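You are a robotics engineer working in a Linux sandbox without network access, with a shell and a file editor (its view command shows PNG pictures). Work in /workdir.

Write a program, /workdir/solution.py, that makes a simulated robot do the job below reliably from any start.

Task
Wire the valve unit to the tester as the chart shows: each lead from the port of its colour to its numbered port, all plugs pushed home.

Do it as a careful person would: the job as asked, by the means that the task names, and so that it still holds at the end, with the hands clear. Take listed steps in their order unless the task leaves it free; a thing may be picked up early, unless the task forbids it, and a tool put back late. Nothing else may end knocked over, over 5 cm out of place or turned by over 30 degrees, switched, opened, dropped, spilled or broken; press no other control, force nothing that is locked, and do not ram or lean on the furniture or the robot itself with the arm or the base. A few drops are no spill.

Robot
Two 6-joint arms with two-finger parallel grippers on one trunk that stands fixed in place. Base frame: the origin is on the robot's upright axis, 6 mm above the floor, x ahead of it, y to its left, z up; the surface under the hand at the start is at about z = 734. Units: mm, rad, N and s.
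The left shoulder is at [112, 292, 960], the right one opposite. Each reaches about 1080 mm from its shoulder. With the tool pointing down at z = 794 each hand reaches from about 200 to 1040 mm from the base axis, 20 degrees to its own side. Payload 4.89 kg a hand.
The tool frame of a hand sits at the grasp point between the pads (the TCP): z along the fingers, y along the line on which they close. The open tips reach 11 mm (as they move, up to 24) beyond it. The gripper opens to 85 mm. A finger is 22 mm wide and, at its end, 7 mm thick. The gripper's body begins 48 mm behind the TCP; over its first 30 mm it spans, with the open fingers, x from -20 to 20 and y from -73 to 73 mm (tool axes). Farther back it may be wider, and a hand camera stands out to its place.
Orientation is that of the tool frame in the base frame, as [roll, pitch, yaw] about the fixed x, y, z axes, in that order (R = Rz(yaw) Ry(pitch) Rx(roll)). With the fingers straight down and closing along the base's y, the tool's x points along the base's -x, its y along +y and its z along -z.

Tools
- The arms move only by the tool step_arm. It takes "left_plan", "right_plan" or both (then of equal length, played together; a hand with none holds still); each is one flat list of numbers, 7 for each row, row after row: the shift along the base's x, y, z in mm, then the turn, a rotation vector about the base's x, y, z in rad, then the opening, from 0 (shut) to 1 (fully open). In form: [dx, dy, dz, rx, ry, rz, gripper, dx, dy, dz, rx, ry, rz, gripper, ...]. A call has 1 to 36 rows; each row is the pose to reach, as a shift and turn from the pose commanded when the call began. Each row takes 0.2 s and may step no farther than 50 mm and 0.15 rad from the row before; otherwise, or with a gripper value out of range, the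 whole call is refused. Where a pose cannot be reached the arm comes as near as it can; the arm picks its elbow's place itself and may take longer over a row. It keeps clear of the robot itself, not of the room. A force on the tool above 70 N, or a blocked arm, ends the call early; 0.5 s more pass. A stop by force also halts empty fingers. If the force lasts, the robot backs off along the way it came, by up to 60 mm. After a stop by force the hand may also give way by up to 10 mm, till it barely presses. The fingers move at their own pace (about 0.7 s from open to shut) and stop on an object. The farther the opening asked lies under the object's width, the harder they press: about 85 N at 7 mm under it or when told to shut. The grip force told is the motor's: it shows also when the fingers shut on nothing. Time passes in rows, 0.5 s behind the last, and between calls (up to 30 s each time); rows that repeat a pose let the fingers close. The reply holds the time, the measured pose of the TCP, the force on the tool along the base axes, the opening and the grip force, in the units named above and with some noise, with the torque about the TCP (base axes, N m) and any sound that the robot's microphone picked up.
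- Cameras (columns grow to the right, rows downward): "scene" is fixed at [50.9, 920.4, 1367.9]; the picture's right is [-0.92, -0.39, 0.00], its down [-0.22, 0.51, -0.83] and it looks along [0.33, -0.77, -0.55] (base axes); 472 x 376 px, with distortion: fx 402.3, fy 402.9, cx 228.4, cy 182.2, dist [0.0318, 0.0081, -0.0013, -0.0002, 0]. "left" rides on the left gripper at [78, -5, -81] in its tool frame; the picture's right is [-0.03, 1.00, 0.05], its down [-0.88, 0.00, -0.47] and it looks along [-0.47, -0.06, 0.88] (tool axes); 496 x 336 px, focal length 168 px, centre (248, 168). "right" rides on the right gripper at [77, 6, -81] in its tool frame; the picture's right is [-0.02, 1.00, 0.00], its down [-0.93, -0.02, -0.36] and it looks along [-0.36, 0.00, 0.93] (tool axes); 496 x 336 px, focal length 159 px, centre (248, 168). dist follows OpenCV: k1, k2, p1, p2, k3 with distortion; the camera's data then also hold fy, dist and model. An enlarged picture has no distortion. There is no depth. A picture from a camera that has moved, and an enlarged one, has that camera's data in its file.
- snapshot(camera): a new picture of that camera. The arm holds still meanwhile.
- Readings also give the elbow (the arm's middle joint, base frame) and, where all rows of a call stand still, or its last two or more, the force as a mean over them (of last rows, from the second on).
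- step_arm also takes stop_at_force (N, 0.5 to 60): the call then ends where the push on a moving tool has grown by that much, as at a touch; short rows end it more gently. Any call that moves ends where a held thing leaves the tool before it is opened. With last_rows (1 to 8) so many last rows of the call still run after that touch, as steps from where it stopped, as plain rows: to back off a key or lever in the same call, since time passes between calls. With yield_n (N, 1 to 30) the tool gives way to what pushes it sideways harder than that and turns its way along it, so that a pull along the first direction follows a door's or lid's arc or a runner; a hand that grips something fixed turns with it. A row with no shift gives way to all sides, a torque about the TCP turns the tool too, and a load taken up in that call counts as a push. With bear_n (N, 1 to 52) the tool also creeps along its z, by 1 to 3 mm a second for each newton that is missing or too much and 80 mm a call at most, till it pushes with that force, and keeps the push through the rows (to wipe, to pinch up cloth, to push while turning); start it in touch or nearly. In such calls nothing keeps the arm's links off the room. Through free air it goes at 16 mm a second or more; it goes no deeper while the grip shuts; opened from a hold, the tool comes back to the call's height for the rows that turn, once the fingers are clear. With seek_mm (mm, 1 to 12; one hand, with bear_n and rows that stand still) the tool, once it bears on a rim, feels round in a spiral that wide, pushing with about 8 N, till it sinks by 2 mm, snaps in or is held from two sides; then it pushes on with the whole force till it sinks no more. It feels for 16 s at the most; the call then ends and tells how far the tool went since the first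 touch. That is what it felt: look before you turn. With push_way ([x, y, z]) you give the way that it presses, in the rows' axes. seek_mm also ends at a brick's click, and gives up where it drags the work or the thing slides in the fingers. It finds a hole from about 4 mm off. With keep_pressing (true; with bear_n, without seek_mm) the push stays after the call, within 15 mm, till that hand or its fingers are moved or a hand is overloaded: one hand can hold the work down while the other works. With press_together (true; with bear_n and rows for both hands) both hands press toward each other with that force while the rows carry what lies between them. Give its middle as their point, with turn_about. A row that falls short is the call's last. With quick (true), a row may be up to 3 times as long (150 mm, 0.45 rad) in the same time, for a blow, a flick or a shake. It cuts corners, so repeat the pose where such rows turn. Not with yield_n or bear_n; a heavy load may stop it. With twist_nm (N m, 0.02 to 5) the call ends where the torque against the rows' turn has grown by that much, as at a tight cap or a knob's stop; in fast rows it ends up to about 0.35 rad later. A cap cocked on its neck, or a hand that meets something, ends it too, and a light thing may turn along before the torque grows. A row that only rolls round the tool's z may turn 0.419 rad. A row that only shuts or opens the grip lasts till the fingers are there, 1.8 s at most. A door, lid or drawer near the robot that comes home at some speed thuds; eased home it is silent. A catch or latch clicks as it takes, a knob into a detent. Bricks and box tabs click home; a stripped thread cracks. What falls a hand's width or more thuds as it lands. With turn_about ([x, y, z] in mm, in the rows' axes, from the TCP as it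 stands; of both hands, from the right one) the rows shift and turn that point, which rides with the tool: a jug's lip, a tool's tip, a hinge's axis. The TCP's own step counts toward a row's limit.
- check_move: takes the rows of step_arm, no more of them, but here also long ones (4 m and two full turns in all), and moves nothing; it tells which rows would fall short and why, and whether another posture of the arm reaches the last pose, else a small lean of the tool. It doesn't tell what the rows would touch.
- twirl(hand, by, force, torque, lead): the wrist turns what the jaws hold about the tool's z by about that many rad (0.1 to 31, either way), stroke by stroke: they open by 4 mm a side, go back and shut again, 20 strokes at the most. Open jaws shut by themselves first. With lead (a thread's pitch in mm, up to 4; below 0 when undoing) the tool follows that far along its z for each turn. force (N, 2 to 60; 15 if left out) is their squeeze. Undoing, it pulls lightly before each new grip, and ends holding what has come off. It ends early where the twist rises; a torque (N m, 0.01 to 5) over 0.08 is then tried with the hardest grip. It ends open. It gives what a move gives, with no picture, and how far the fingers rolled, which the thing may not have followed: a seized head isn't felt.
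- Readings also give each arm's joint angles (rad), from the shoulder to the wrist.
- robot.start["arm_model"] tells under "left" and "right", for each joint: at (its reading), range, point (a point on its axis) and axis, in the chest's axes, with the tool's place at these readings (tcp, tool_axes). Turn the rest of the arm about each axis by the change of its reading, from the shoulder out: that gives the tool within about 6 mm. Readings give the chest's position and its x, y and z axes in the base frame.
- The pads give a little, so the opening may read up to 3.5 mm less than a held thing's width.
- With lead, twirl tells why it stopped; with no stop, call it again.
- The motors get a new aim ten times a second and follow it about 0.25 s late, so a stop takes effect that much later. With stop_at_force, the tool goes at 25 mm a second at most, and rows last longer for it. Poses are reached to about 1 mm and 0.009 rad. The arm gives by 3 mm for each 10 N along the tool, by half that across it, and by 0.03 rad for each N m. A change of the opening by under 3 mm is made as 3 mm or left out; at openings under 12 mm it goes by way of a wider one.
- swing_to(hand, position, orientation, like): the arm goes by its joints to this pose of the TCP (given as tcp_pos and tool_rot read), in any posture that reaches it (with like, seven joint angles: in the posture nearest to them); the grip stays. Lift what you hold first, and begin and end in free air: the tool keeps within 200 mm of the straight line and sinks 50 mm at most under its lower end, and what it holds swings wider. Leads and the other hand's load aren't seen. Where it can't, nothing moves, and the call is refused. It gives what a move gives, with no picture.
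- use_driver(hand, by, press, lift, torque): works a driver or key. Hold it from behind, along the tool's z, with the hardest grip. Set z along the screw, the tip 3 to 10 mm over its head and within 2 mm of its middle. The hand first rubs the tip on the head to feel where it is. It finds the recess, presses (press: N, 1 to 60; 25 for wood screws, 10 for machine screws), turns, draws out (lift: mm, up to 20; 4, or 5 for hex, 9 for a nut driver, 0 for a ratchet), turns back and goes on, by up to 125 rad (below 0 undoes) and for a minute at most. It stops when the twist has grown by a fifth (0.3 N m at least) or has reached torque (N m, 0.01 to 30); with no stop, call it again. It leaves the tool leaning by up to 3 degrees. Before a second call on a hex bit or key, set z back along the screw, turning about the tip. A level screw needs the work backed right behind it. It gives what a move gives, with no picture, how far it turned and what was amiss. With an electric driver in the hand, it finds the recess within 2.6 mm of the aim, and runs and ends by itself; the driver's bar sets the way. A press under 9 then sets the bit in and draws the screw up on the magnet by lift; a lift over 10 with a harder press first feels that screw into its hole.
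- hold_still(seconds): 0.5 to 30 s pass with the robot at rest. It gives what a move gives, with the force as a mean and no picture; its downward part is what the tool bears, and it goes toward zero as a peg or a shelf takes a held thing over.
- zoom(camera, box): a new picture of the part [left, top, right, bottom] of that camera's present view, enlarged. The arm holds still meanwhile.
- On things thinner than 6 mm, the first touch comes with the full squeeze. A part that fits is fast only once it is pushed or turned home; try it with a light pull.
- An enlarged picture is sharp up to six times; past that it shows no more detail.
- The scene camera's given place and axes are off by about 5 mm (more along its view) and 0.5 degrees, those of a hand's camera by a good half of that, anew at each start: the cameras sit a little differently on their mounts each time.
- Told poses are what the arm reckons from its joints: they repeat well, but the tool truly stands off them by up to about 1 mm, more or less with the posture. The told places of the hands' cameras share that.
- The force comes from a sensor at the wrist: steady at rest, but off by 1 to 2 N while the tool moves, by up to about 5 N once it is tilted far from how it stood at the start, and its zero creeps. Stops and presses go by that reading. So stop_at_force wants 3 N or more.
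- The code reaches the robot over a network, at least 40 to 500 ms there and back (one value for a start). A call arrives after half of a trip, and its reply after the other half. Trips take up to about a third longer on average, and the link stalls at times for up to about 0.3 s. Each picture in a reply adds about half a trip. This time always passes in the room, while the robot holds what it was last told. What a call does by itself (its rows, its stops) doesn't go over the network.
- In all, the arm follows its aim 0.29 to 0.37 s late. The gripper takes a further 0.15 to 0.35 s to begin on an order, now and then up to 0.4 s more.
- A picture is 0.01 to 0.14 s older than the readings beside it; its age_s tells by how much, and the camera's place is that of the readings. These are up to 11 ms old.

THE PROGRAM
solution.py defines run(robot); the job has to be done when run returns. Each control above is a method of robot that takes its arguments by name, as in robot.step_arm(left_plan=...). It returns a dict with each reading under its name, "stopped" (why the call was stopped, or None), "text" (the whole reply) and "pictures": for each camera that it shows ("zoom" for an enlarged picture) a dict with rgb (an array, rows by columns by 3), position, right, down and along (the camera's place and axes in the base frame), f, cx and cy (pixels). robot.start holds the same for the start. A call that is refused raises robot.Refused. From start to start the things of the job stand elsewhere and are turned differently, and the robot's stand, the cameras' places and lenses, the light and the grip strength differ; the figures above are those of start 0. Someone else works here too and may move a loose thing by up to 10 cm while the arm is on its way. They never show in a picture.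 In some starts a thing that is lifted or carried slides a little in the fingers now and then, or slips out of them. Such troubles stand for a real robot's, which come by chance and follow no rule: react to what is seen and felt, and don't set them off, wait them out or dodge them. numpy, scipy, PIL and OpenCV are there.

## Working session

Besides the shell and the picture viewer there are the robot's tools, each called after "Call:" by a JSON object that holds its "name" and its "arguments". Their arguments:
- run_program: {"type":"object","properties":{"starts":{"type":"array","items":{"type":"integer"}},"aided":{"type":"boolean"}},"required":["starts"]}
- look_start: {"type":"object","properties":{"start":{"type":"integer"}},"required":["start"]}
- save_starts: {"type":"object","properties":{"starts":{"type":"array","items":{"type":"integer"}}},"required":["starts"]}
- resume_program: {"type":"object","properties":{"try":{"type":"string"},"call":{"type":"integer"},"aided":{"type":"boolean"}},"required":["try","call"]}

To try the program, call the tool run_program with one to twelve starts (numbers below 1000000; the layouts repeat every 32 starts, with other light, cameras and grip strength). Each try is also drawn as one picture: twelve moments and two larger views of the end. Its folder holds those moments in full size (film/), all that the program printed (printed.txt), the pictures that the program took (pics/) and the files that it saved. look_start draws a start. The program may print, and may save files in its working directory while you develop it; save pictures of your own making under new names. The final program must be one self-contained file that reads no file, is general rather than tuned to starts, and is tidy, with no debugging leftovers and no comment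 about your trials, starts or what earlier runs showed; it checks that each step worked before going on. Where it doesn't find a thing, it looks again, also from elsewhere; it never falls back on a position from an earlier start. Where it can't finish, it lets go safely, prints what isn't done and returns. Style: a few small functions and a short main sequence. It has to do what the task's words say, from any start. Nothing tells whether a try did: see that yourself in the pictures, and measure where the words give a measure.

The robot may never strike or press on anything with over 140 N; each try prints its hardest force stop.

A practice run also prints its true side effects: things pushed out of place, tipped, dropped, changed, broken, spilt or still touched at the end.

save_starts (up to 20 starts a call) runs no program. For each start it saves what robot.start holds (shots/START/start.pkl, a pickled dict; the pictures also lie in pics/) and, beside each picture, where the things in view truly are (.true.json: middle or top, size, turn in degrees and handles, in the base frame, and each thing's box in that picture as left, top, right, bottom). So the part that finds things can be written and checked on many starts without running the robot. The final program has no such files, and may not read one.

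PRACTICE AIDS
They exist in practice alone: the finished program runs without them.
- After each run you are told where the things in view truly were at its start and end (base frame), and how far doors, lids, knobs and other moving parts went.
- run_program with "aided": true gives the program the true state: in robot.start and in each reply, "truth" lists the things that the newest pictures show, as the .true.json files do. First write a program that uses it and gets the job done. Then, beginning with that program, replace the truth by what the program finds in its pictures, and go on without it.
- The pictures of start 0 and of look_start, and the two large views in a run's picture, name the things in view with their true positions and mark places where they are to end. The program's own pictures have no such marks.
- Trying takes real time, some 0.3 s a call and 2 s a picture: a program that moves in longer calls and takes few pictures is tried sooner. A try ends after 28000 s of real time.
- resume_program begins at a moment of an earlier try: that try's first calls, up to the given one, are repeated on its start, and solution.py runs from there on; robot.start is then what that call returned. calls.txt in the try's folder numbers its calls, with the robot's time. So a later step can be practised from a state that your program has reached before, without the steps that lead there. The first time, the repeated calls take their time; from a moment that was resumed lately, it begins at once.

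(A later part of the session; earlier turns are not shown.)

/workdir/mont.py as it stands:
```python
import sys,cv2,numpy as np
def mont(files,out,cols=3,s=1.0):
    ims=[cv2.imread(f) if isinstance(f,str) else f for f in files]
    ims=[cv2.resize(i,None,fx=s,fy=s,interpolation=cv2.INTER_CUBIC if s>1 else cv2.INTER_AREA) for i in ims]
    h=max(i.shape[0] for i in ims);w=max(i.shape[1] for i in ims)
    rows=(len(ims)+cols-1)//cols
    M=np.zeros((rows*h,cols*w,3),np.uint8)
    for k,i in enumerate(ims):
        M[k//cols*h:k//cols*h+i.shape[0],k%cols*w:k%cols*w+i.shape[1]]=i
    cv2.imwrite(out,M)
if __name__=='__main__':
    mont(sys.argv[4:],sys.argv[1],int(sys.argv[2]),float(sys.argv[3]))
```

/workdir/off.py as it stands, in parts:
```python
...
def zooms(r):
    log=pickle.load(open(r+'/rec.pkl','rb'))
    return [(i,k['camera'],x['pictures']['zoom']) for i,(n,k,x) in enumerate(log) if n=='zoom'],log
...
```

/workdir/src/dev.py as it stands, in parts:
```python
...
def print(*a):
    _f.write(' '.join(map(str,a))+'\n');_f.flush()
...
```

Call:
{"name": "run_program", "arguments": {"starts": [8,9,10,11,34,35,39,12,13,14]}}

```text
start 8: the program ran to its end; ended at 660 s after 339 calls; force stops 0; side effects: none; picture: runs/014_start8/film.png
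truly, at the start (base frame, mm): red test lead middle [808.0, 160.0, 739.0]; red test plug middle [895.0, 433.0, 743.0], turned -153.0 degrees; red test plug middle [729.0, -131.0, 743.0], turned 168.0 degrees; blue test lead middle [577.0, -19.0, 738.0]; blue test plug middle [596.0, 269.0, 743.0], turned -70.0 degrees; blue test plug middle [580.0, -316.0, 743.0], turned -76.0 degrees; yellow test lead middle [769.0, 16.0, 739.0]; yellow test plug middle [790.0, 303.0, 743.0], turned -37.0 degrees; yellow test plug middle [763.0, -276.0, 743.0], turned 89.0 degrees; green test lead middle [705.0, 57.0, 738.0]; green test plug middle [740.0, 355.0, 743.0], turned 69.0 degrees; green test plug middle [718.0, -220.0, 743.0], turned -110.0 degrees; purple test lead middle [626.0, 170.0, 740.0]; purple test plug middle [771.0, 421.0, 744.0], turned 165.0 degrees; purple test plug middle [578.0, -111.0, 743.0], turned 15.0 degrees
truly, at the end (base frame, mm): red test lead middle [780.0, 153.0, 752.0]; red test plug middle [857.0, 288.0, 791.0], turned -49.0 degrees; red test plug middle [829.0, 0.0, 791.0], turned -175.0 degrees; blue test lead middle [681.0, 76.0, 758.0]; blue test plug middle [847.0, 189.0, 791.0], turned -66.0 degrees; blue test plug middle [824.0, -50.0, 791.0], turned 137.0 degrees; yellow test lead middle [742.0, 123.0, 757.0]; yellow test plug middle [862.0, 338.0, 791.0], turned -1.0 degrees; yellow test plug middle [819.0, -100.0, 791.0], turned -161.0 degrees; green test lead middle [682.0, 16.0, 752.0]; green test plug middle [843.0, 139.0, 791.0], turned -14.0 degrees; green test plug middle [814.0, -150.0, 791.0], turned -120.0 degrees; purple test lead middle [727.0, 38.0, 760.0]; purple test plug middle [852.0, 238.0, 791.0], turned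 -6.0 degrees; purple test plug middle [810.0, -199.0, 791.0], turned -138.0 degrees

start 9: the program ran to its end; ended at 757 s after 360 calls; force stops 0; side effects: none; picture: runs/014_start9/film.png
truly, at the start (base frame, mm): red test lead middle [533.0, 190.0, 744.0]; red test plug middle [528.0, 495.0, 748.0], turned -71.0 degrees; red test plug middle [505.0, -110.0, 748.0], turned -108.0 degrees; blue test lead middle [319.0, 267.0, 743.0]; blue test plug middle [292.0, 554.0, 748.0], turned 143.0 degrees; blue test plug middle [358.0, -27.0, 748.0], turned -64.0 degrees; yellow test lead middle [493.0, 246.0, 744.0]; yellow test plug middle [476.0, 558.0, 748.0], turned -117.0 degrees; yellow test plug middle [535.0, -54.0, 749.0], turned -67.0 degrees; green test lead middle [436.0, 124.0, 745.0]; green test plug middle [459.0, 431.0, 748.0], turned -119.0 degrees; green test plug middle [382.0, -183.0, 748.0], turned -35.0 degrees; purple test lead middle [449.0, 157.0, 744.0]; purple test plug middle [365.0, 415.0, 748.0], turned -98.0 degrees; purple test plug middle [469.0, -128.0, 748.0], turned -76.0 degrees
truly, at the end (base frame, mm): red test lead middle [502.0, 257.0, 766.0]; red test plug middle [573.0, 454.0, 797.0], turned -84.0 degrees; red test plug middle [605.0, 165.0, 797.0], turned 96.0 degrees; blue test lead middle [443.0, 221.0, 763.0]; blue test plug middle [584.0, 354.0, 797.0], turned 67.0 degrees; blue test plug middle [610.0, 116.0, 797.0], turned 127.0 degrees; yellow test lead middle [486.0, 268.0, 760.0]; yellow test plug middle [568.0, 503.0, 797.0], turned -7.0 degrees; yellow test plug middle [616.0, 66.0, 797.0], turned 159.0 degrees; green test lead middle [465.0, 135.0, 762.0]; green test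 plug middle [590.0, 305.0, 797.0], turned 24.0 degrees; green test plug middle [621.0, 16.0, 797.0], turned -175.0 degrees; purple test lead middle [487.0, 175.0, 763.0]; purple test plug middle [579.0, 404.0, 797.0], turned 7.0 degrees; purple test plug middle [627.0, -33.0, 797.0], turned 152.0 degrees

start 10: the program ran to its end; ended at 727 s after 337 calls; force stops 0; side effects: none; picture: runs/014_start10/film.png
truly, at the start (base frame, mm): red test lead middle [535.0, 88.0, 751.0]; red test plug middle [452.0, 386.0, 755.0], turned -24.0 degrees; red test plug middle [612.0, -211.0, 755.0], turned -87.0 degrees; blue test lead middle [366.0, -35.0, 751.0]; blue test plug middle [439.0, 236.0, 755.0], turned -58.0 degrees; blue test plug middle [429.0, -303.0, 755.0], turned -99.0 degrees; yellow test lead middle [567.0, -4.0, 751.0]; yellow test plug middle [526.0, 300.0, 755.0], turned -115.0 degrees; yellow test plug middle [599.0, -306.0, 755.0], turned -47.0 degrees; green test lead middle [529.0, 60.0, 751.0]; green test plug middle [494.0, 359.0, 755.0], turned -99.0 degrees; green test plug middle [569.0, -243.0, 755.0], turned -92.0 degrees; purple test lead middle [398.0, 88.0, 751.0]; purple test plug middle [341.0, 370.0, 755.0], turned -36.0 degrees; purple test plug middle [435.0, -208.0, 755.0], turned -56.0 degrees; lead chart middle [870.0, 149.0, 900.0], turned -88.0 degrees
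truly, at the end (base frame, mm): red test lead middle [509.0, 152.0, 767.0]; red test plug middle [568.0, 307.0, 803.0], turned 3.0 degrees; red test plug middle [598.0, 18.0, 803.0], turned 167.0 degrees; blue test lead middle [455.0, 44.0, 769.0]; blue test plug middle [578.0, 207.0, 803.0], turned 24.0 degrees; blue test plug middle [603.0, -32.0, 803.0], turned -171.0 degrees; yellow test lead middle [500.0, 99.0, 768.0]; yellow test plug middle [562.0, 356.0, 803.0], turned -83.0 degrees; yellow test plug middle [609.0, -81.0, 803.0], turned -156.0 degrees; green test lead middle [493.0, 62.0, 770.0]; green test plug middle [584.0, 158.0, 803.0], turned 23.0 degrees; green test plug middle [614.0, -131.0, 803.0], turned -160.0 degrees; purple test lead middle [481.0, 28.0, 769.0]; purple test plug middle [573.0, 257.0, 803.0], turned 3.0 degrees; purple test plug middle [620.0, -181.0, 803.0], turned -162.0 degrees

start 11: the program ran to its end; ended at 825 s after 462 calls; force stops 0; side effects: none; picture: runs/014_start11/film.png
truly, at the start (base frame, mm): red test lead middle [633.0, 136.0, 751.0]; red test plug middle [693.0, 426.0, 756.0], turned -47.0 degrees; red test plug middle [584.0, -162.0, 756.0], turned 178.0 degrees; blue test lead middle [450.0, 174.0, 751.0]; blue test plug middle [426.0, 446.0, 756.0], turned -86.0 degrees; blue test plug middle [499.0, -119.0, 756.0], turned -68.0 degrees; yellow test lead middle [677.0, -42.0, 753.0]; yellow test plug middle [685.0, 250.0, 756.0], turned -130.0 degrees; yellow test plug middle [707.0, -339.0, 756.0], turned 3.0 degrees; green test lead middle [645.0, 22.0, 753.0]; green test plug middle [557.0, 317.0, 756.0], turned -47.0 degrees; green test plug middle [731.0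, -272.0, 756.0], turned -61.0 degrees; purple test lead middle [532.0, -17.0, 751.0]; purple test plug middle [497.0, 295.0, 756.0], turned -159.0 degrees; purple test plug middle [570.0, -330.0, 756.0], turned -32.0 degrees
truly, at the end (base frame, mm): red test lead middle [572.0, 144.0, 769.0]; red test plug middle [695.0, 310.0, 804.0], turned -23.0 degrees; red test plug middle [723.0, 21.0, 804.0], turned -172.0 degrees; blue test lead middle [561.0, 81.0, 770.0]; blue test plug middle [705.0, 210.0, 804.0], turned 29.0 degrees; blue test plug middle [728.0, -29.0, 804.0], turned -171.0 degrees; yellow test lead middle [644.0, 19.0, 764.0]; yellow test plug middle [672.0, 294.0, 756.0], turned 9.0 degrees; yellow test plug middle [733.0, -79.0, 804.0], turned -160.0 degrees; green test lead middle [600.0, -4.0, 768.0]; green test plug middle [710.0, 160.0, 804.0], turned -1.0 degrees; green test plug middle [738.0, -128.0, 804.0], turned -134.0 degrees; purple test lead middle [604.0, 19.0, 774.0]; purple test plug middle [700.0, 260.0, 804.0], turned 175.0 degrees; purple test plug middle [742.0, -178.0, 804.0], turned 166.0 degrees

start 34: the program ran to its end; ended at 1400 s after 649 calls; force stops 0; side effects: none; picture: runs/014_start34/film.png
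truly, at the start (base frame, mm): red test lead middle [438.0, 63.0, 746.0]; red test plug middle [493.0, 348.0, 750.0], turned -133.0 degrees; red test plug middle [346.0, -219.0, 750.0], turned -176.0 degrees; blue test lead middle [403.0, -143.0, 745.0]; blue test plug middle [399.0, 160.0, 750.0], turned -55.0 degrees; blue test plug middle [435.0, -432.0, 750.0], turned -52.0 degrees; yellow test lead middle [478.0, -72.0, 745.0]; yellow test plug middle [557.0, 224.0, 750.0], turned -147.0 degrees; yellow test plug middle [491.0, -367.0, 750.0], turned -44.0 degrees; green test lead middle [433.0, 8.0, 745.0]; green test plug middle [430.0, 323.0, 750.0], turned -140.0 degrees; green test plug middle [438.0, -306.0, 750.0], turned -29.0 degrees; purple test lead middle [333.0, -2.0, 745.0]; purple test plug middle [306.0, 294.0, 750.0], turned -128.0 degrees; purple test plug middle [259.0, -299.0, 750.0], turned -43.0 degrees; lead chart middle [834.0, -47.0, 907.0], turned -85.0 degrees
truly, at the end (base frame, mm): red test lead middle [428.0, 77.0, 761.0]; red test plug middle [514.0, 187.0, 755.0], turned 167.0 degrees; red test plug middle [559.0, -72.0, 798.0], turned 150.0 degrees; blue test lead middle [415.0, -33.0, 764.0]; blue test plug middle [567.0, 119.0, 798.0], turned 38.0 degrees; blue test plug middle [557.0, -122.0, 798.0], turned -179.0 degrees; yellow test lead middle [451.0, 45.0, 761.0]; yellow test plug middle [573.0, 268.0, 798.0], turned -20.0 degrees; yellow test plug middle [555.0, -171.0, 798.0], turned 177.0 degrees; green test lead middle [443.0, -25.0, 763.0]; green test plug middle [565.0, 69.0, 798.0], turned 19.0 degrees; green test plug middle [553.0, -221.0, 798.0], turned 148.0 degrees; purple test lead middle [355.0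, 35.0, 754.0]; purple test plug middle [569.0, 168.0, 798.0], turned -9.0 degrees; purple test plug middle [371.0, -216.0, 750.0], turned -72.0 degrees

start 35: the program ran to its end; ended at 784 s after 340 calls; force stops 0; side effects: none; picture: runs/014_start35/film.png
truly, at the start (base frame, mm): red test lead middle [585.0, -7.0, 746.0]; red test plug middle [574.0, 302.0, 750.0], turned -90.0 degrees; red test plug middle [562.0, -312.0, 750.0], turned -40.0 degrees; blue test lead middle [493.0, 153.0, 745.0]; blue test plug middle [521.0, 463.0, 750.0], turned -98.0 degrees; blue test plug middle [368.0, -119.0, 750.0], turned -144.0 degrees; yellow test lead middle [645.0, 122.0, 745.0]; yellow test plug middle [668.0, 417.0, 750.0], turned 14.0 degrees; yellow test plug middle [602.0, -176.0, 750.0], turned 115.0 degrees; green test lead middle [557.0, -39.0, 745.0]; green test plug middle [618.0, 262.0, 750.0], turned -119.0 degrees; green test plug middle [501.0, -335.0, 750.0], turned -73.0 degrees; purple test lead middle [431.0, 97.0, 745.0]; purple test plug middle [469.0, 396.0, 750.0], turned -164.0 degrees; purple test plug middle [387.0, -210.0, 750.0], turned -96.0 degrees
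truly, at the end (base frame, mm): red test lead middle [531.0, 107.0, 762.0]; red test plug middle [670.0, 276.0, 798.0], turned -7.0 degrees; red test plug middle [654.0, -14.0, 798.0], turned 134.0 degrees; blue test lead middle [539.0, 113.0, 762.0]; blue test plug middle [665.0, 176.0, 799.0], turned 133.0 degrees; blue test plug middle [652.0, -64.0, 798.0], turned 131.0 degrees; yellow test lead middle [554.0, 121.0, 758.0]; yellow test plug middle [673.0, 326.0, 798.0], turned 23.0 degrees; yellow test plug middle [649.0, -113.0, 798.0], turned -153.0 degrees; green test lead middle [524.0, 1.0, 764.0]; green test plug middle [662.0, 126.0, 799.0], turned 132.0 degrees; green test plug middle [646.0, -164.0, 798.0], turned 156.0 degrees; purple test lead middle [535.0, 11.0, 770.0]; purple test plug middle [667.0, 226.0, 798.0], turned 0.0 degrees; purple test plug middle [644.0, -213.0, 798.0], turned 169.0 degrees

start 39: the program ran to its end; ended at 709 s after 379 calls; force stops 0; side effects: none; picture: runs/014_start39/film.png
truly, at the start (base frame, mm): red test lead middle [455.0, 114.0, 735.0]; red test plug middle [399.0, 417.0, 740.0], turned -57.0 degrees; red test plug middle [389.0, -171.0, 740.0], turned -110.0 degrees; blue test lead middle [355.0, 197.0, 735.0]; blue test plug middle [302.0, 490.0, 740.0], turned -87.0 degrees; blue test plug middle [376.0, -94.0, 740.0], turned -85.0 degrees; yellow test lead middle [502.0, 11.0, 735.0]; yellow test plug middle [533.0, 292.0, 740.0], turned -94.0 degrees; yellow test plug middle [464.0, -285.0, 740.0], turned -73.0 degrees; green test lead middle [393.0, -2.0, 737.0]; green test plug middle [373.0, 292.0, 740.0], turned -94.0 degrees; green test plug middle [441.0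, -303.0, 740.0], turned -156.0 degrees; purple test lead middle [295.0, 117.0, 735.0]; purple test plug middle [285.0, 408.0, 740.0], turned -110.0 degrees; purple test plug middle [334.0, -146.0, 740.0], turned -36.0 degrees; lead chart middle [808.0, -54.0, 896.0], turned -103.0 degrees
truly, at the end (base frame, mm): red test lead middle [485.0, 155.0, 751.0]; red test plug middle [578.0, 287.0, 788.0], turned -119.0 degrees; red test plug middle [563.0, -3.0, 788.0], turned -171.0 degrees; blue test lead middle [411.0, 80.0, 753.0]; blue test plug middle [573.0, 187.0, 788.0], turned -69.0 degrees; blue test plug middle [560.0, -53.0, 788.0], turned -161.0 degrees; yellow test lead middle [457.0, 118.0, 752.0]; yellow test plug middle [581.0, 336.0, 788.0], turned 15.0 degrees; yellow test plug middle [558.0, -103.0, 788.0], turned 162.0 degrees; green test lead middle [428.0, 6.0, 751.0]; green test plug middle [571.0, 137.0, 788.0], turned -22.0 degrees; green test plug middle [555.0, -153.0, 788.0], turned 170.0 degrees; purple test lead middle [449.0, 24.0, 756.0]; purple test plug middle [576.0, 237.0, 788.0], turned 4.0 degrees; purple test plug middle [553.0, -203.0, 788.0], turned -177.0 degrees

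start 12: the program ran to its end; ended at 76 s after 53 calls; force stops 0; side effects: none; picture: runs/014_start12/film.png
truly, at the start (base frame, mm): red test lead middle [552.0, 1.0, 752.0]; red test plug middle [456.0, 287.0, 757.0], turned -47.0 degrees; red test plug middle [552.0, -310.0, 756.0], turned 51.0 degrees; blue test lead middle [413.0, 143.0, 753.0]; blue test plug middle [364.0, 442.0, 756.0], turned -159.0 degrees; blue test plug middle [335.0, -140.0, 757.0], turned -110.0 degrees; yellow test lead middle [459.0, 8.0, 752.0]; yellow test plug middle [499.0, 322.0, 756.0], turned 93.0 degrees; yellow test plug middle [435.0, -304.0, 756.0], turned 90.0 degrees; green test lead middle [431.0, 8.0, 752.0]; green test plug middle [434.0, 310.0, 756.0], turned 135.0 degrees; green test plug middle [526.0, -271.0, 756.0], turned -160.0 degrees; purple test lead middle [358.0, 106.0, 752.0]; purple test plug middle [330.0, 418.0, 756.0], turned -171.0 degrees; purple test plug middle [417.0, -193.0, 757.0], turned -103.0 degrees
truly, at the end (base frame, mm): red test lead middle [552.0, 1.0, 752.0]; red test plug middle [456.0, 287.0, 757.0], turned -47.0 degrees; red test plug middle [552.0, -310.0, 756.0], turned 51.0 degrees; blue test lead middle [413.0, 143.0, 753.0]; blue test plug middle [364.0, 442.0, 756.0], turned -159.0 degrees; blue test plug middle [335.0, -140.0, 757.0], turned -110.0 degrees; yellow test lead middle [459.0, 8.0, 752.0]; yellow test plug middle [499.0, 322.0, 756.0], turned 93.0 degrees; yellow test plug middle [435.0, -304.0, 756.0], turned 90.0 degrees; green test lead middle [431.0, 8.0, 752.0]; green test plug middle [434.0, 310.0, 756.0], turned 135.0 degrees; green test plug middle [526.0, -271.0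, 756.0], turned -160.0 degrees; purple test lead middle [358.0, 106.0, 752.0]; purple test plug middle [330.0, 418.0, 756.0], turned -171.0 degrees; purple test plug middle [417.0, -193.0, 757.0], turned -103.0 degrees; lead chart middle [891.0, 61.0, 910.0], turned -81.0 degrees

start 13: the program ran to its end; ended at 91 s after 59 calls; force stops 0; side effects: none; picture: runs/014_start13/film.png
truly, at the start (base frame, mm): red test lead middle [551.0, 88.0, 742.0]; red test plug middle [551.0, 402.0, 745.0], turned -122.0 degrees; red test plug middle [578.0, -224.0, 745.0], turned -43.0 degrees; blue test lead middle [338.0, -70.0, 739.0]; blue test plug middle [347.0, 216.0, 745.0], turned 75.0 degrees; blue test plug middle [406.0, -371.0, 745.0], turned -19.0 degrees; yellow test lead middle [561.0, -97.0, 741.0]; yellow test plug middle [611.0, 212.0, 745.0], turned -104.0 degrees; yellow test plug middle [526.0, -409.0, 745.0], turned -14.0 degrees; green test lead middle [547.0, 60.0, 742.0]; green test plug middle [568.0, 334.0, 745.0], turned -60.0 degrees; green test plug middle [498.0, -236.0, 745.0], turned -87.0 degrees; purple test lead middle [484.0, 25.0, 740.0]; purple test plug middle [470.0, 294.0, 745.0], turned -79.0 degrees; purple test plug middle [421.0, -243.0, 745.0], turned -99.0 degrees; lead chart middle [884.0, -23.0, 899.0], turned -91.0 degrees
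truly, at the end (base frame, mm): red test lead middle [551.0, 88.0, 742.0]; red test plug middle [551.0, 402.0, 745.0], turned -122.0 degrees; red test plug middle [578.0, -224.0, 745.0], turned -43.0 degrees; blue test lead middle [338.0, -70.0, 739.0]; blue test plug middle [347.0, 216.0, 745.0], turned 75.0 degrees; blue test plug middle [406.0, -371.0, 745.0], turned -19.0 degrees; yellow test lead middle [561.0, -97.0, 741.0]; yellow test plug middle [611.0, 212.0, 745.0], turned -104.0 degrees; yellow test plug middle [526.0, -409.0, 745.0], turned -14.0 degrees; green test lead middle [547.0, 60.0, 742.0]; green test plug middle [568.0, 334.0, 745.0], turned -60.0 degrees; green test plug middle [498.0, -236.0, 745.0], turned -87.0 degrees; purple test lead middle [484.0, 25.0, 740.0]; purple test plug middle [470.0, 294.0, 745.0], turned -79.0 degrees; purple test plug middle [421.0, -243.0, 745.0], turned -99.0 degrees; lead chart middle [884.0, -23.0, 899.0], turned -91.0 degrees

start 14: the program ran to its end; ended at 783 s after 400 calls; force stops 0; side effects: none; picture: runs/014_start14/film.png
truly, at the start (base frame, mm): red test lead middle [548.0, -60.0, 737.0]; red test plug middle [563.0, 255.0, 742.0], turned -35.0 degrees; red test plug middle [533.0, -374.0, 742.0], turned -40.0 degrees; blue test lead middle [340.0, 117.0, 737.0]; blue test plug middle [393.0, 411.0, 742.0], turned -77.0 degrees; blue test plug middle [269.0, -177.0, 742.0], turned -149.0 degrees; yellow test lead middle [477.0, 148.0, 738.0]; yellow test plug middle [626.0, 407.0, 742.0], turned -158.0 degrees; yellow test plug middle [475.0, -149.0, 742.0], turned -36.0 degrees; green test lead middle [525.0, 122.0, 737.0]; green test plug middle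 [535.0, 431.0, 742.0], turned -122.0 degrees; green test plug middle [525.0, -190.0, 742.0], turned -63.0 degrees; purple test lead middle [319.0, 33.0, 737.0]; purple test plug middle [309.0, 329.0, 742.0], turned -130.0 degrees; purple test plug middle [303.0, -262.0, 742.0], turned -22.0 degrees; lead chart middle [803.0, -94.0, 899.0], turned -100.0 degrees
truly, at the end (base frame, mm): red test lead middle [447.0, 85.0, 759.0]; red test plug middle [586.0, 267.0, 790.0], turned -122.0 degrees; red test plug middle [568.0, -23.0, 790.0], turned -175.0 degrees; blue test lead middle [425.0, 81.0, 756.0]; blue test plug middle [580.0, 167.0, 790.0], turned 20.0 degrees; blue test plug middle [566.0, -73.0, 790.0], turned -173.0 degrees; yellow test lead middle [459.0, 104.0, 760.0]; yellow test plug middle [589.0, 316.0, 791.0], turned 167.0 degrees; yellow test plug middle [563.0, -123.0, 790.0], turned 176.0 degrees; green test lead middle [451.0, 34.0, 756.0]; green test plug middle [577.0, 117.0, 790.0], turned 62.0 degrees; green test plug middle [560.0, -172.0, 790.0], turned -169.0 degrees; purple test lead middle [451.0, 7.0, 765.0]; purple test plug middle [583.0, 217.0, 790.0], turned -48.0 degrees; purple test plug middle [557.0, -222.0, 790.0], turned -47.0 degrees
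```

```bash
cd /workdir && python3 lg.py runs/014_start*
```

```text
### runs/014_start10 

 v red #62 [-21. -293.] grasp 1.1 cost 30 z 5.2 [-1.5 0. 0.25] 21.0 10 False; gap 15.2 [0.56]; draw out [-115. -290.]
ok:tg24 
 v green #104 [-66. -321.] grasp 1.07 cost 58 z 0.5 [-1.33 0. 0.] 12.5 -84 False; slide 0 [-28.22 -32.02 0.] [0.17 0.14 23.84]
ok:vr24 ok:vg24 ok:vy24 ok:tb24 ok:vb24 ok:ty24 ok:tr24 ok:tp24 ok:vp24 All five leads are wired as the chart shows.
 inspect x1 last: -0.2/0.50 -0.2/0.46 -0.2/0.49 -0.0/0.52 -0.5/0.44 -0.0/0.54 0.5/0.56 -0.0/0.60 -0.0/0.52 -0.0/0.53

### runs/014_start11 
ok:tg24 
 t red #86 [-4. 334.] grasp 1.07 cost 20 z 3.4 [0.87 -0.6 0.] 25.0 0 False; gap 14.8 [-0.53]; draw out [-80. 335.]
ok:tr24 ok:vr24 ok:vg24 ok:vy24 
 t yellow #200 [-37. 195.] FAIL: there is no room to take hold of the lead.

 t yellow #208 [-38. 194.] FAIL: there is no room to take hold of the lead.

 t yellow #216 [-37. 195.] FAIL: there is no room to take hold of the lead.

 t yellow #224 [-37. 195.] FAIL: there is no room to take hold of the lead.

 t yellow #232 [-38. 195.] FAIL: there is no room to take hold of the lead.

 t yellow #240 [-34. 194.] FAIL: there is no room to take hold of the lead.
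ok:tb24 ok:vb24 ok:vp24 
 t yellow #320 [-37. 195.] FAIL: there is no room to take hold of the lead.

 t yellow #328 [-37. 194.] FAIL: there is no room to take hold of the lead.
ok:tp24 
 t yellow #360 [-34. 197.] FAIL: there is no room to take hold of the lead.

 t yellow #370 [-31. 200.] FAIL: there is no room to take hold of the lead.

 t yellow #378 [-35. 198.] FAIL: there is no room to take hold of the lead.

 t yellow #386 [-35. 199.] FAIL: there is no room to take hold of the lead.
Not plugged in: yellow at the tester.
 inspect x4 last: 1.5/0.05 -0.0/0.51 -0.0/0.53 -0.0/0.56 -0.0/0.48 -0.2/0.52 -0.0/0.54 -0.0/0.59 -0.2/0.57 -0.0/0.51

### runs/014_start12 Nothing is wired: the chart could not be read.; 

### runs/014_start13 Nothing is wired: the chart could not be read.; 

### runs/014_start14 

 t yellow #62 [19. 360.] grasp 1.08 cost 14 z 3.7 [0.66 -0.3 0.] 25.0 -3 False; gap 15.2 [-0.06]; draw out [-115. 340.]
ok:vy24 ok:vr24 
 t red #128 [-45. 194.] grasp 1.09 cost 26 z 5.2 [1.78 0. -0.25] 21.0 -3 False; gap 14.8 [-0.34]; draw out [-130. 195.]
ok:tr24 ok:tg36 
 v green #195 [-41. -233.] grasp 1.08 cost 26 z 5.2 [-1.88 0. 0.25] 21.0 -3 False; gap 15.6 [1.66]; draw out [-85. -260.]
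ok:vg24 ok:ty36 ok:tb36 
 v blue #287 [-299. -236.] grasp 1.07 cost 15 z 1.5 [-1.95 0. 0.] 25.0 15 False; gap 14.8 [-0.2]; draw out [-235. -225.]
ok:vb36 
 t purple #330 [-290. 265.] grasp 1.06 cost 14 z 1.5 [1.82 0. 0.] 25.0 -15 False; gap 15.2 [2.3]; draw out [-240. 260.]
ok:tp36 ok:vp24 All five leads are wired as the chart shows.
 inspect x1 last: -0.0/0.55 0.2/0.55 0.2/0.55 0.2/0.54 0.2/0.46 -0.0/0.47 0.2/0.56 -0.0/0.60 -0.0/0.51 -0.2/0.55

### runs/014_start34 
ok:vy24 
 t yellow #92 [-19. 222.] grasp 1.09 cost 37 z 7.3 [1.15 0.6 -0.25] 21.0 -11 False; gap 16.4 [-0.2]; draw out [-85. 180.]
ok:ty24 ok:tg24 ok:vg24 ok:vr24 
 t red #206 [-89. 351.] grasp 1.07 cost -2 z 1.5 [1.68 0. 0.] 25.0 -3 True; gap 15.0 [0.3]; held [2.76 0.36 -18.37] off [0.09 0.35 -0.54 0.] 0.82; push 24 10.4 snap; held [2.86 0.4 -18.69] off [-0.06 0.39 -0.13 0.] 0.84; push 24 10.5 ; push 36 10.5 ; push 48 11.6 ; push 58 12.0 ; held [2.49 0.55 -18.47] off [-0.26 0.54 -0.41 0.07] 0.82; push 24 10.6 ; push 36 10.7 ; push 48 11.5 ; push 58 12.7 ; FAIL: the plug did not go home.
ok:vb24 ok:tb24 
 v purple #307 [-301. -305.] grasp 1.07 cost 17 z 3.7 [-1.71 0.3 0.] 25.0 -11 False; gap 14.7 [-0.16]; draw out [-235. -275.]

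 v purple #325 [-235. -281.] grasp 1.06 cost -2 z 1.5 [-1.26 0. 0.] 25.0 -3 True; gap 14.7 [0.2]; held [2.13 -0.12 -18.15] off [-0.45 -0.1 -0.7 0.] 0.81; push 24 9.1 snap; held [2.47 -0.14 -18.6] off [-0.46 -0.13 -0.12 0.01] 0.81; push 24 9.7 ; push 36 9.6 ; push 48 9.9 ; push 58 11.1 ; held [2.28 -0.2 -18.38] off [-0.48 -0.19 -0.4 0.08] 0.81; push 24 9.8 ; push 36 9.8 ; push 48 11.3 ; push 58 11.8 ; FAIL: the plug did not go home.

 v purple #378 [-116. -290.] grasp 1.06 cost 1 z 1.5 [-0.21 0. 0.] 21.0 -7 True; gap 15.0 [-0.1]; held [6.36 -0.28 -17.73] off [-0.09 -0.26 -0.87 -0.] 0.83; push 24 9.2 snap; held [6.14 -0.17 -17.64] off [-0.24 -0.15 -0.99 -0.01] 0.83; push 24 9.2 ; push 36 9.5 ; push 48 9.9 ; push 58 10.3 ; held [5.85 -0.2 -17.55] off [-0.46 -0.17 -1.1 0.03] 0.84; push 24 9.3 ; push 36 9.4 ; push 48 10.1 ; push 58 10.7 ; FAIL: the plug did not go home.

 v purple #431 [-112. -290.] grasp 1.06 cost 3 z 1.5 [-0.17 0. 0.] 25.0 0 True; gap 14.7 [-0.3]; held [-0.31 -0.1 -17.98] off [-0.15 -0.09 -0.27 0.03] 0.8; push 24 9.6 snap; held [-0.11 -0.27 -18.28] off [-0.17 -0.28 0.1 0.03] 0.79; push 24 10.2 ; push 36 10.2 ; push 48 10.6 ; push 58 11.7 ; held [-1.08 -0.13 -17.79] off [-0.77 -0.12 -0.51 0.1] 0.78; push 24 10.0 ; push 36 10.0 ; push 48 11.0 ; push 58 11.3 ; FAIL: the plug did not go home.
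ok:tp24 
 v purple #508 [-119. -289.] grasp 1.06 cost 3 z 1.5 [-0.73 0. 0.] 25.0 -3 True; gap 15.0 [0.3]; held [2.91 -0.04 -18.46] off [0.17 -0.03 -0.43 0.] 0.81; push 24 9.7 snap; held [2.99 -0.09 -18.56] off [0.17 -0.08 -0.3 0.01] 0.83; push 24 9.8 ; push 36 9.6 ; push 48 10.1 ; push 58 10.9 ; held [2.83 -0.07 -18.49] off [0.07 -0.06 -0.39 0.08] 0.83; push 24 10.3 ; push 36 10.4 ; push 48 10.8 ; push 58 11.9 ; FAIL: the plug did not go home.

 v purple #561 [-80. -316.] grasp 1.06 cost 22 z 3.7 [-0.94 -0.3 0.] 21.0 -15 False; gap 15.0 [-0.66]; draw out [-115. -295.]

 v purple #579 [-115. -294.] grasp 1.06 cost 18 z 1.5 [-0.91 0. 0.] 25.0 5 False; gap 14.7 [-0.2]; draw out [-155. -295.]

 v purple #597 [-154. -294.] grasp 1.06 cost 18 z 1.5 [-0.98 0. 0.] 25.0 5 False; gap 15.0 [-0.1]; draw out [-160. -255.]

 v purple #615 [-160. -253.] grasp 1.06 cost 18 z 1.5 [-0.94 0. 0.] 25.0 5 False; gap 14.7 [-0.1]; draw out [-155. -215.]

 v purple #633 [-156. -214.] grasp 1.06 cost 18 z 1.5 [-0.8 0. 0.] 25.0 5 False; gap 14.7 [0.3]; draw out [-195. -220.]; Traceback (most recent call last):;  File "solution.py", line 911, in run;  try: _run(rec);  ~~~~^^^^^;  File "solution.py", line 879, in run;  wire_up(bench);  ~~~~~~~^^^^^^^;  File "solution.py", line 851, in wire_up;  survey(bench, back, out);  ~~~~~~^^^^^^^^^^^^^^^^^^;  File "solution.py", line 461, in survey;  bench.park(hand, back, out);  ~~~~~~~~~~^^^^^^^^^^^^^^^^^;  File "solution.py", line 403, in park;  hand.hover(self.middle + self.frame @ (-back, hand.sign * out, 300), (self.yaw, -0.08, 0));  ~~~~~~~~~~^^^^^^^^^^^^^^^^^^^^^^^^^^^^^^^^^^^^^^^^^^^^^^^^^^^^^^^^^^^^^^^^^^^^^^^^^^^^^^^^;  File "solution.py", line 214, in hover;  self.move(place + outward, angles, 85, rest=2);  ~~~~~~~~~^^^^^^^^^^^^^^^^^^^^^^^^^^^^^^^^^^^^^;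  File "solution.py", line 191, in move;  self.reply = self.robot.step_arm(**self.plan(part), **options);  ~~~~~~~~~~~~~~~~~~~^^^^^^^^^^^^^^^^^^^^^^^^^^^^^^;  File "solution.py", line 897, in f;  if r.get('clock',0)>CAP: raise RuntimeError('dev time cap');  ^^^^^^^^^^^^^^^^^^^^^^^^^^^^^^^^^^; RuntimeError: dev time cap

### runs/014_start35 

 t green #62 [-62. 197.] grasp 1.07 cost 26 z 5.2 [1.47 0. -0.25] 21.0 -3 False; gap 15.1 [-0.04]; draw out [-220. 200.]
ok:vy24 ok:vr24 ok:tr24 ok:ty24 
 t green #176 [-236. 251.] grasp 1.07 cost 14 z 1.5 [1.85 0. 0.] 25.0 -18 False; gap 14.8 [0.3]; draw out [-220. 215.]
ok:vg24 ok:tb24 ok:vb24 ok:tp24 ok:vp24 ok:tg24 All five leads are wired as the chart shows.
 inspect x1 last: 0.2/0.47 0.5/0.45 0.2/0.47 -0.2/0.50 -0.2/0.41 -0.0/0.51 -0.2/0.57 -0.0/0.59 -0.2/0.50 -0.5/0.50

### runs/014_start39 

 v yellow #62 [-94. -351.] grasp 1.07 cost 14 z 1.5 [-1.71 0. 0.] 25.0 -18 False; gap 14.8 [-0.1]; draw out [-85. -290.]
ok:vy24 
 t yellow #104 [-53. 270.] grasp 1.07 cost 13 z 1.5 [0.73 0. 0.] 25.0 -11 False; gap 14.8 [0.7]; draw out [-85. 245.]
ok:ty24 ok:vr24 ok:vg24 ok:tg24 ok:tr24 
 t purple #242 [-309. 322.] grasp 1.08 cost 47 z 7.4 [1.68 0.6 0.] 23.0 -15 False; gap 14.8 [-0.23]; draw out [-225. 320.]
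ok:tp24 ok:vp24 ok:vb24 
 t blue #334 [-294. 385.] grasp 1.08 cost 19 z 3.4 [1.68 -0.6 0.] 25.0 -3 False; gap 15.2 [0.47]; draw out [-235. 395.]
ok:tb24 All five leads are wired as the chart shows.
 inspect x1 last: -0.5/0.46 -0.5/0.48 -0.5/0.51 -0.5/0.46 -0.5/0.39 -0.2/0.43 -0.0/0.44 0.2/0.49 0.2/0.41 -0.0/0.41

### runs/014_start8 
ok:vr24 ok:vy24 
 t red #112 [17. 365.] grasp 1.08 cost -2 z 1.5 [1.82 0. 0.] 25.0 -3 True; gap 15.1 [-0.1]; FAIL: the lead caught or slipped on the way.
ok:tr24 ok:tg24 
 t yellow #176 [-83. 291.] grasp 1.08 cost -2 z 1.5 [1.4 0. 0.] 25.0 -3 True; gap 15.1 [0.3]; FAIL: the lead caught or slipped on the way.
ok:ty24 ok:vg24 ok:tp24 ok:vp24 ok:vb24 ok:tb36 All five leads are wired as the chart shows.
 inspect x1 last: -0.0/0.53 -0.0/0.48 0.5/0.52 0.5/0.53 -0.0/0.45 -0.0/0.45 0.2/0.50 0.2/0.52 0.2/0.49 -0.0/0.46

### runs/014_start9 
ok:vy48 ok:vr48 ok:tg36 
 t red #139 [-64. 262.] grasp 1.08 cost 14 z 3.7 [1.88 -0.3 0.] 25.0 -3 False; gap 15.2 [-0.06]; draw out [-145. 265.]
ok:tr36 ok:ty36 ok:vp36 
 t purple #232 [-217. 202.] grasp 1.05 cost -2 z 1.5 [2.79 0. 0.] 25.0 -3 True; gap 15.2 [0.]; held [2.72 0.21 -17.93] off [0.15 0.18 -0.72 -0.] 0.82; push 24 1.8 ; held [2.95 0.21 -17.85] off [0.44 0.18 -0.82 0.] 0.84; push 24 5.1 ; push 36 9.6 snap

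 t blue #265 [-283. 346.] grasp 1.07 cost 14 z 1.5 [0.84 0. 0.] 25.0 10 False; gap 15.2 [0.5]; draw out [-235. 345.]
ok:tb36 ok:vb36 ok:vg36 All five leads are wired as the chart shows.
 inspect x1 last: -0.0/0.51 -0.0/0.47 -0.0/0.52 -0.0/0.55 -0.0/0.48 -0.5/0.51 -0.2/0.59 -0.2/0.54 -0.0/0.58 -0.2/0.47
```

```bash
cd /workdir && awk '/== next t red #206/{f=1} f&&/^push/{c++} f&&c>=1{print; n++} n>13{exit}' runs/014_start34/log.txt | sed -E 's/\[-?3\.[0-9]*, [^]]*\]//; s/stopped in row ([0-9]*)[^{]*/stop \1 /' | cut -c1-130; for s in 34 9 10; do python3 - <<E
from off import *
Z,log=zooms('runs/014_start$s'); o=[]
for i,(n,k,x) in enumerate(log):
    if n=='step_arm' and k.get('stop_at_force')==5 and log[i-1][1].get('stop_at_force',0)>20:
        h='left' if 'left_plan' in k else 'right'; p=log[i-1][2]
        o.append('%.0f>%.0f:%.1f%s'%(p[h+'_ft_force'][0],x[h+'_ft_force'][0],p[h+'_tcp_pos'][0]-x[h+'_tcp_pos'][0],'s' if x['stopped'] else '')+x.get('heard',''))
print($s,' '.join(o))
E
done; python3 - <<'E'
from off import *
ims=[]
for s in (12,13):
    Z,log=zooms('runs/014_start%d'%s); print(len(Z)); ims+=[Z[k][2]['rgb'][...,::-1] for k in (-5,-2)]
Z,log=zooms('runs/014_start34'); ims.insert(2,[z for z in Z if z[0]>597][0][2]['rgb'][...,::-1])
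Z,log=zooms('runs/014_start11'); ims.append([z for z in Z if z[0]>200][0][2]['rgb'][...,::-1])
cv2.imwrite('v/a.png',np.vstack([np.hstack(ims[:3]),np.hstack(ims[3:])]))
E
grep '== next' runs/014_start11/log.txt | head -4 | cut -c1-260; grep 'F10.*stopped' runs/014_start8/log.txt | cut -c1-190
```

```text
push 24 10.4 snap
  #223 F5 447.5 l [561.0, 218.6, 816.8]  [3.6, 1.8, -0.9] 14.7 26.8  
  #224 F 450.8 l [539.8, 219.9, 816.9]  [-0.3, 0.1, 0.5] 14.7 26.6  {'heard': 'pop'}
  #225 F10 453.2 l [533.4, 220.5, 847.2]  [0.4, 0.4, 0.5] 14.7 26.8  
  #226 F 454.7 l [513.5, 220.5, 848.1]  [-0.3, 0.5, 0.3] 14.7 26.8  
  #227 zoom {'camera': 'left', 'box': [190, 169, 315, 253]}
held [  2.86   0.4  -18.69] off [-0.06  0.39 -0.13  0.  ] 0.84
  #228 F10 458.1 l [541.7, 219.0, 841.9]  [-0.6, 0.6, 0.5] 14.7 26.8  
  #229 F10 460.3 l [550.1, 218.8, 817.1]  [-0.9, 0.2, 1.1] 14.7 26.7  
  #230 F 464.7 l [564.5, 218.5, 817.2]  [-2.1, 0.1, 1.4] 14.7 27.2 stop 3 {'the left tool went since the first touch': '[1.9, -0.1
  #231 F24 466.9 l [564.5, 218.4, 817.1]  [-4.4, 0.9, 1.7] 14.7 26.5 stop 7 
push 24 10.5 
  #232 F36 469.6 l [564.5, 218.4, 817.2]  [-4.9, 1.2, 4.8] 14.7 27.1 stop 10 
push 36 10.5 
34 -2>-0:0.3s -2>-1:0.2s -1>-0:0.3s -2>0:0.2s -2>-0:0.2s -1>4:3.5 -6>2:2.1 -6>2:3.3 -4>0:0.4s -2>-2:0.8s -4>3:3.0 -4>3:2.7 -5>3:2.5 -1>3:3.5 -4>3:2.7 -5>3:2.6 -1>3:2.8 -4>3:2.2 -7>2:2.4 -3>-0:0.4s -1>2:3.4 -4>3:2.2 -5>3:2.3
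9 -3>1:0.1s -3>-0:0.0s -5>0:0.1s -4>0:0.1s -6>-0:0.3s -5>-0:0.1s -3>1:0.4s -4>0:0.0s -5>-1:0.1s -5>-1:0.5s
10 -22>-2:0.4s -20>0:0.5s -20>0:0.5s -20>0:0.5s -21>-2:0.7s -20>-2:0.7s -21>-0:0.6s -21>-0:0.5s -22>-1:0.7s -21>-1:0.6s
27
30
== next t green #62 [-143.  236.] b(-268,378|1.04) r(-4,333|1.04) p(-197,-399|1.02) b(-246,-182|1.02) g(-33,-358|1.02) r(-162,-234|1.01) p(-209,219|1.00) g(-143,235|1.00) y(-62,-422|0.97) y(-31,157|0.89)
== next t red #86 [ -4. 334.] r(-4,334|1.05) b(-269,382|1.04) r(-163,-235|1.02) p(-197,-400|1.02) g(-27,-386|1.02) b(-246,-182|1.01) p(-209,219|1.00) y(-63,-425|0.96) y(-26,171|0.91)
== next t red #104 [-79. 342.] b(-268,382|1.04) r(-79,341|1.03) p(-197,-400|1.03) g(-27,-386|1.02) r(-163,-234|1.01) b(-246,-182|1.01) p(-208,219|0.99) y(-63,-425|0.97) y(-24,173|0.90)
== next v red #128 [-163. -235.] b(-268,382|1.04) p(-197,-400|1.03) g(-27,-386|1.02) r(-162,-234|1.02) b(-246,-182|1.01) p(-209,219|1.01) y(-63,-425|0.97) y(-30,177|0.91)
  #120 F10 209.3 l [896.3, 426.7, 788.6] [-3.14, -0.002, -1.328] [-0.4, 0.3, -0.7] 0.0 31.4 stopped in row 2 (left hand): the held thing left the tool; the commanded pose is now the  
  #184 F10 339.8 l [790.3, 363.8, 790.9] [-3.138, 0.0, -1.744] [-0.6, 0.3, -0.5] 0.0 31.4 stopped in row 3 (left hand): the held thing left the tool; the commanded pose is now the  
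```

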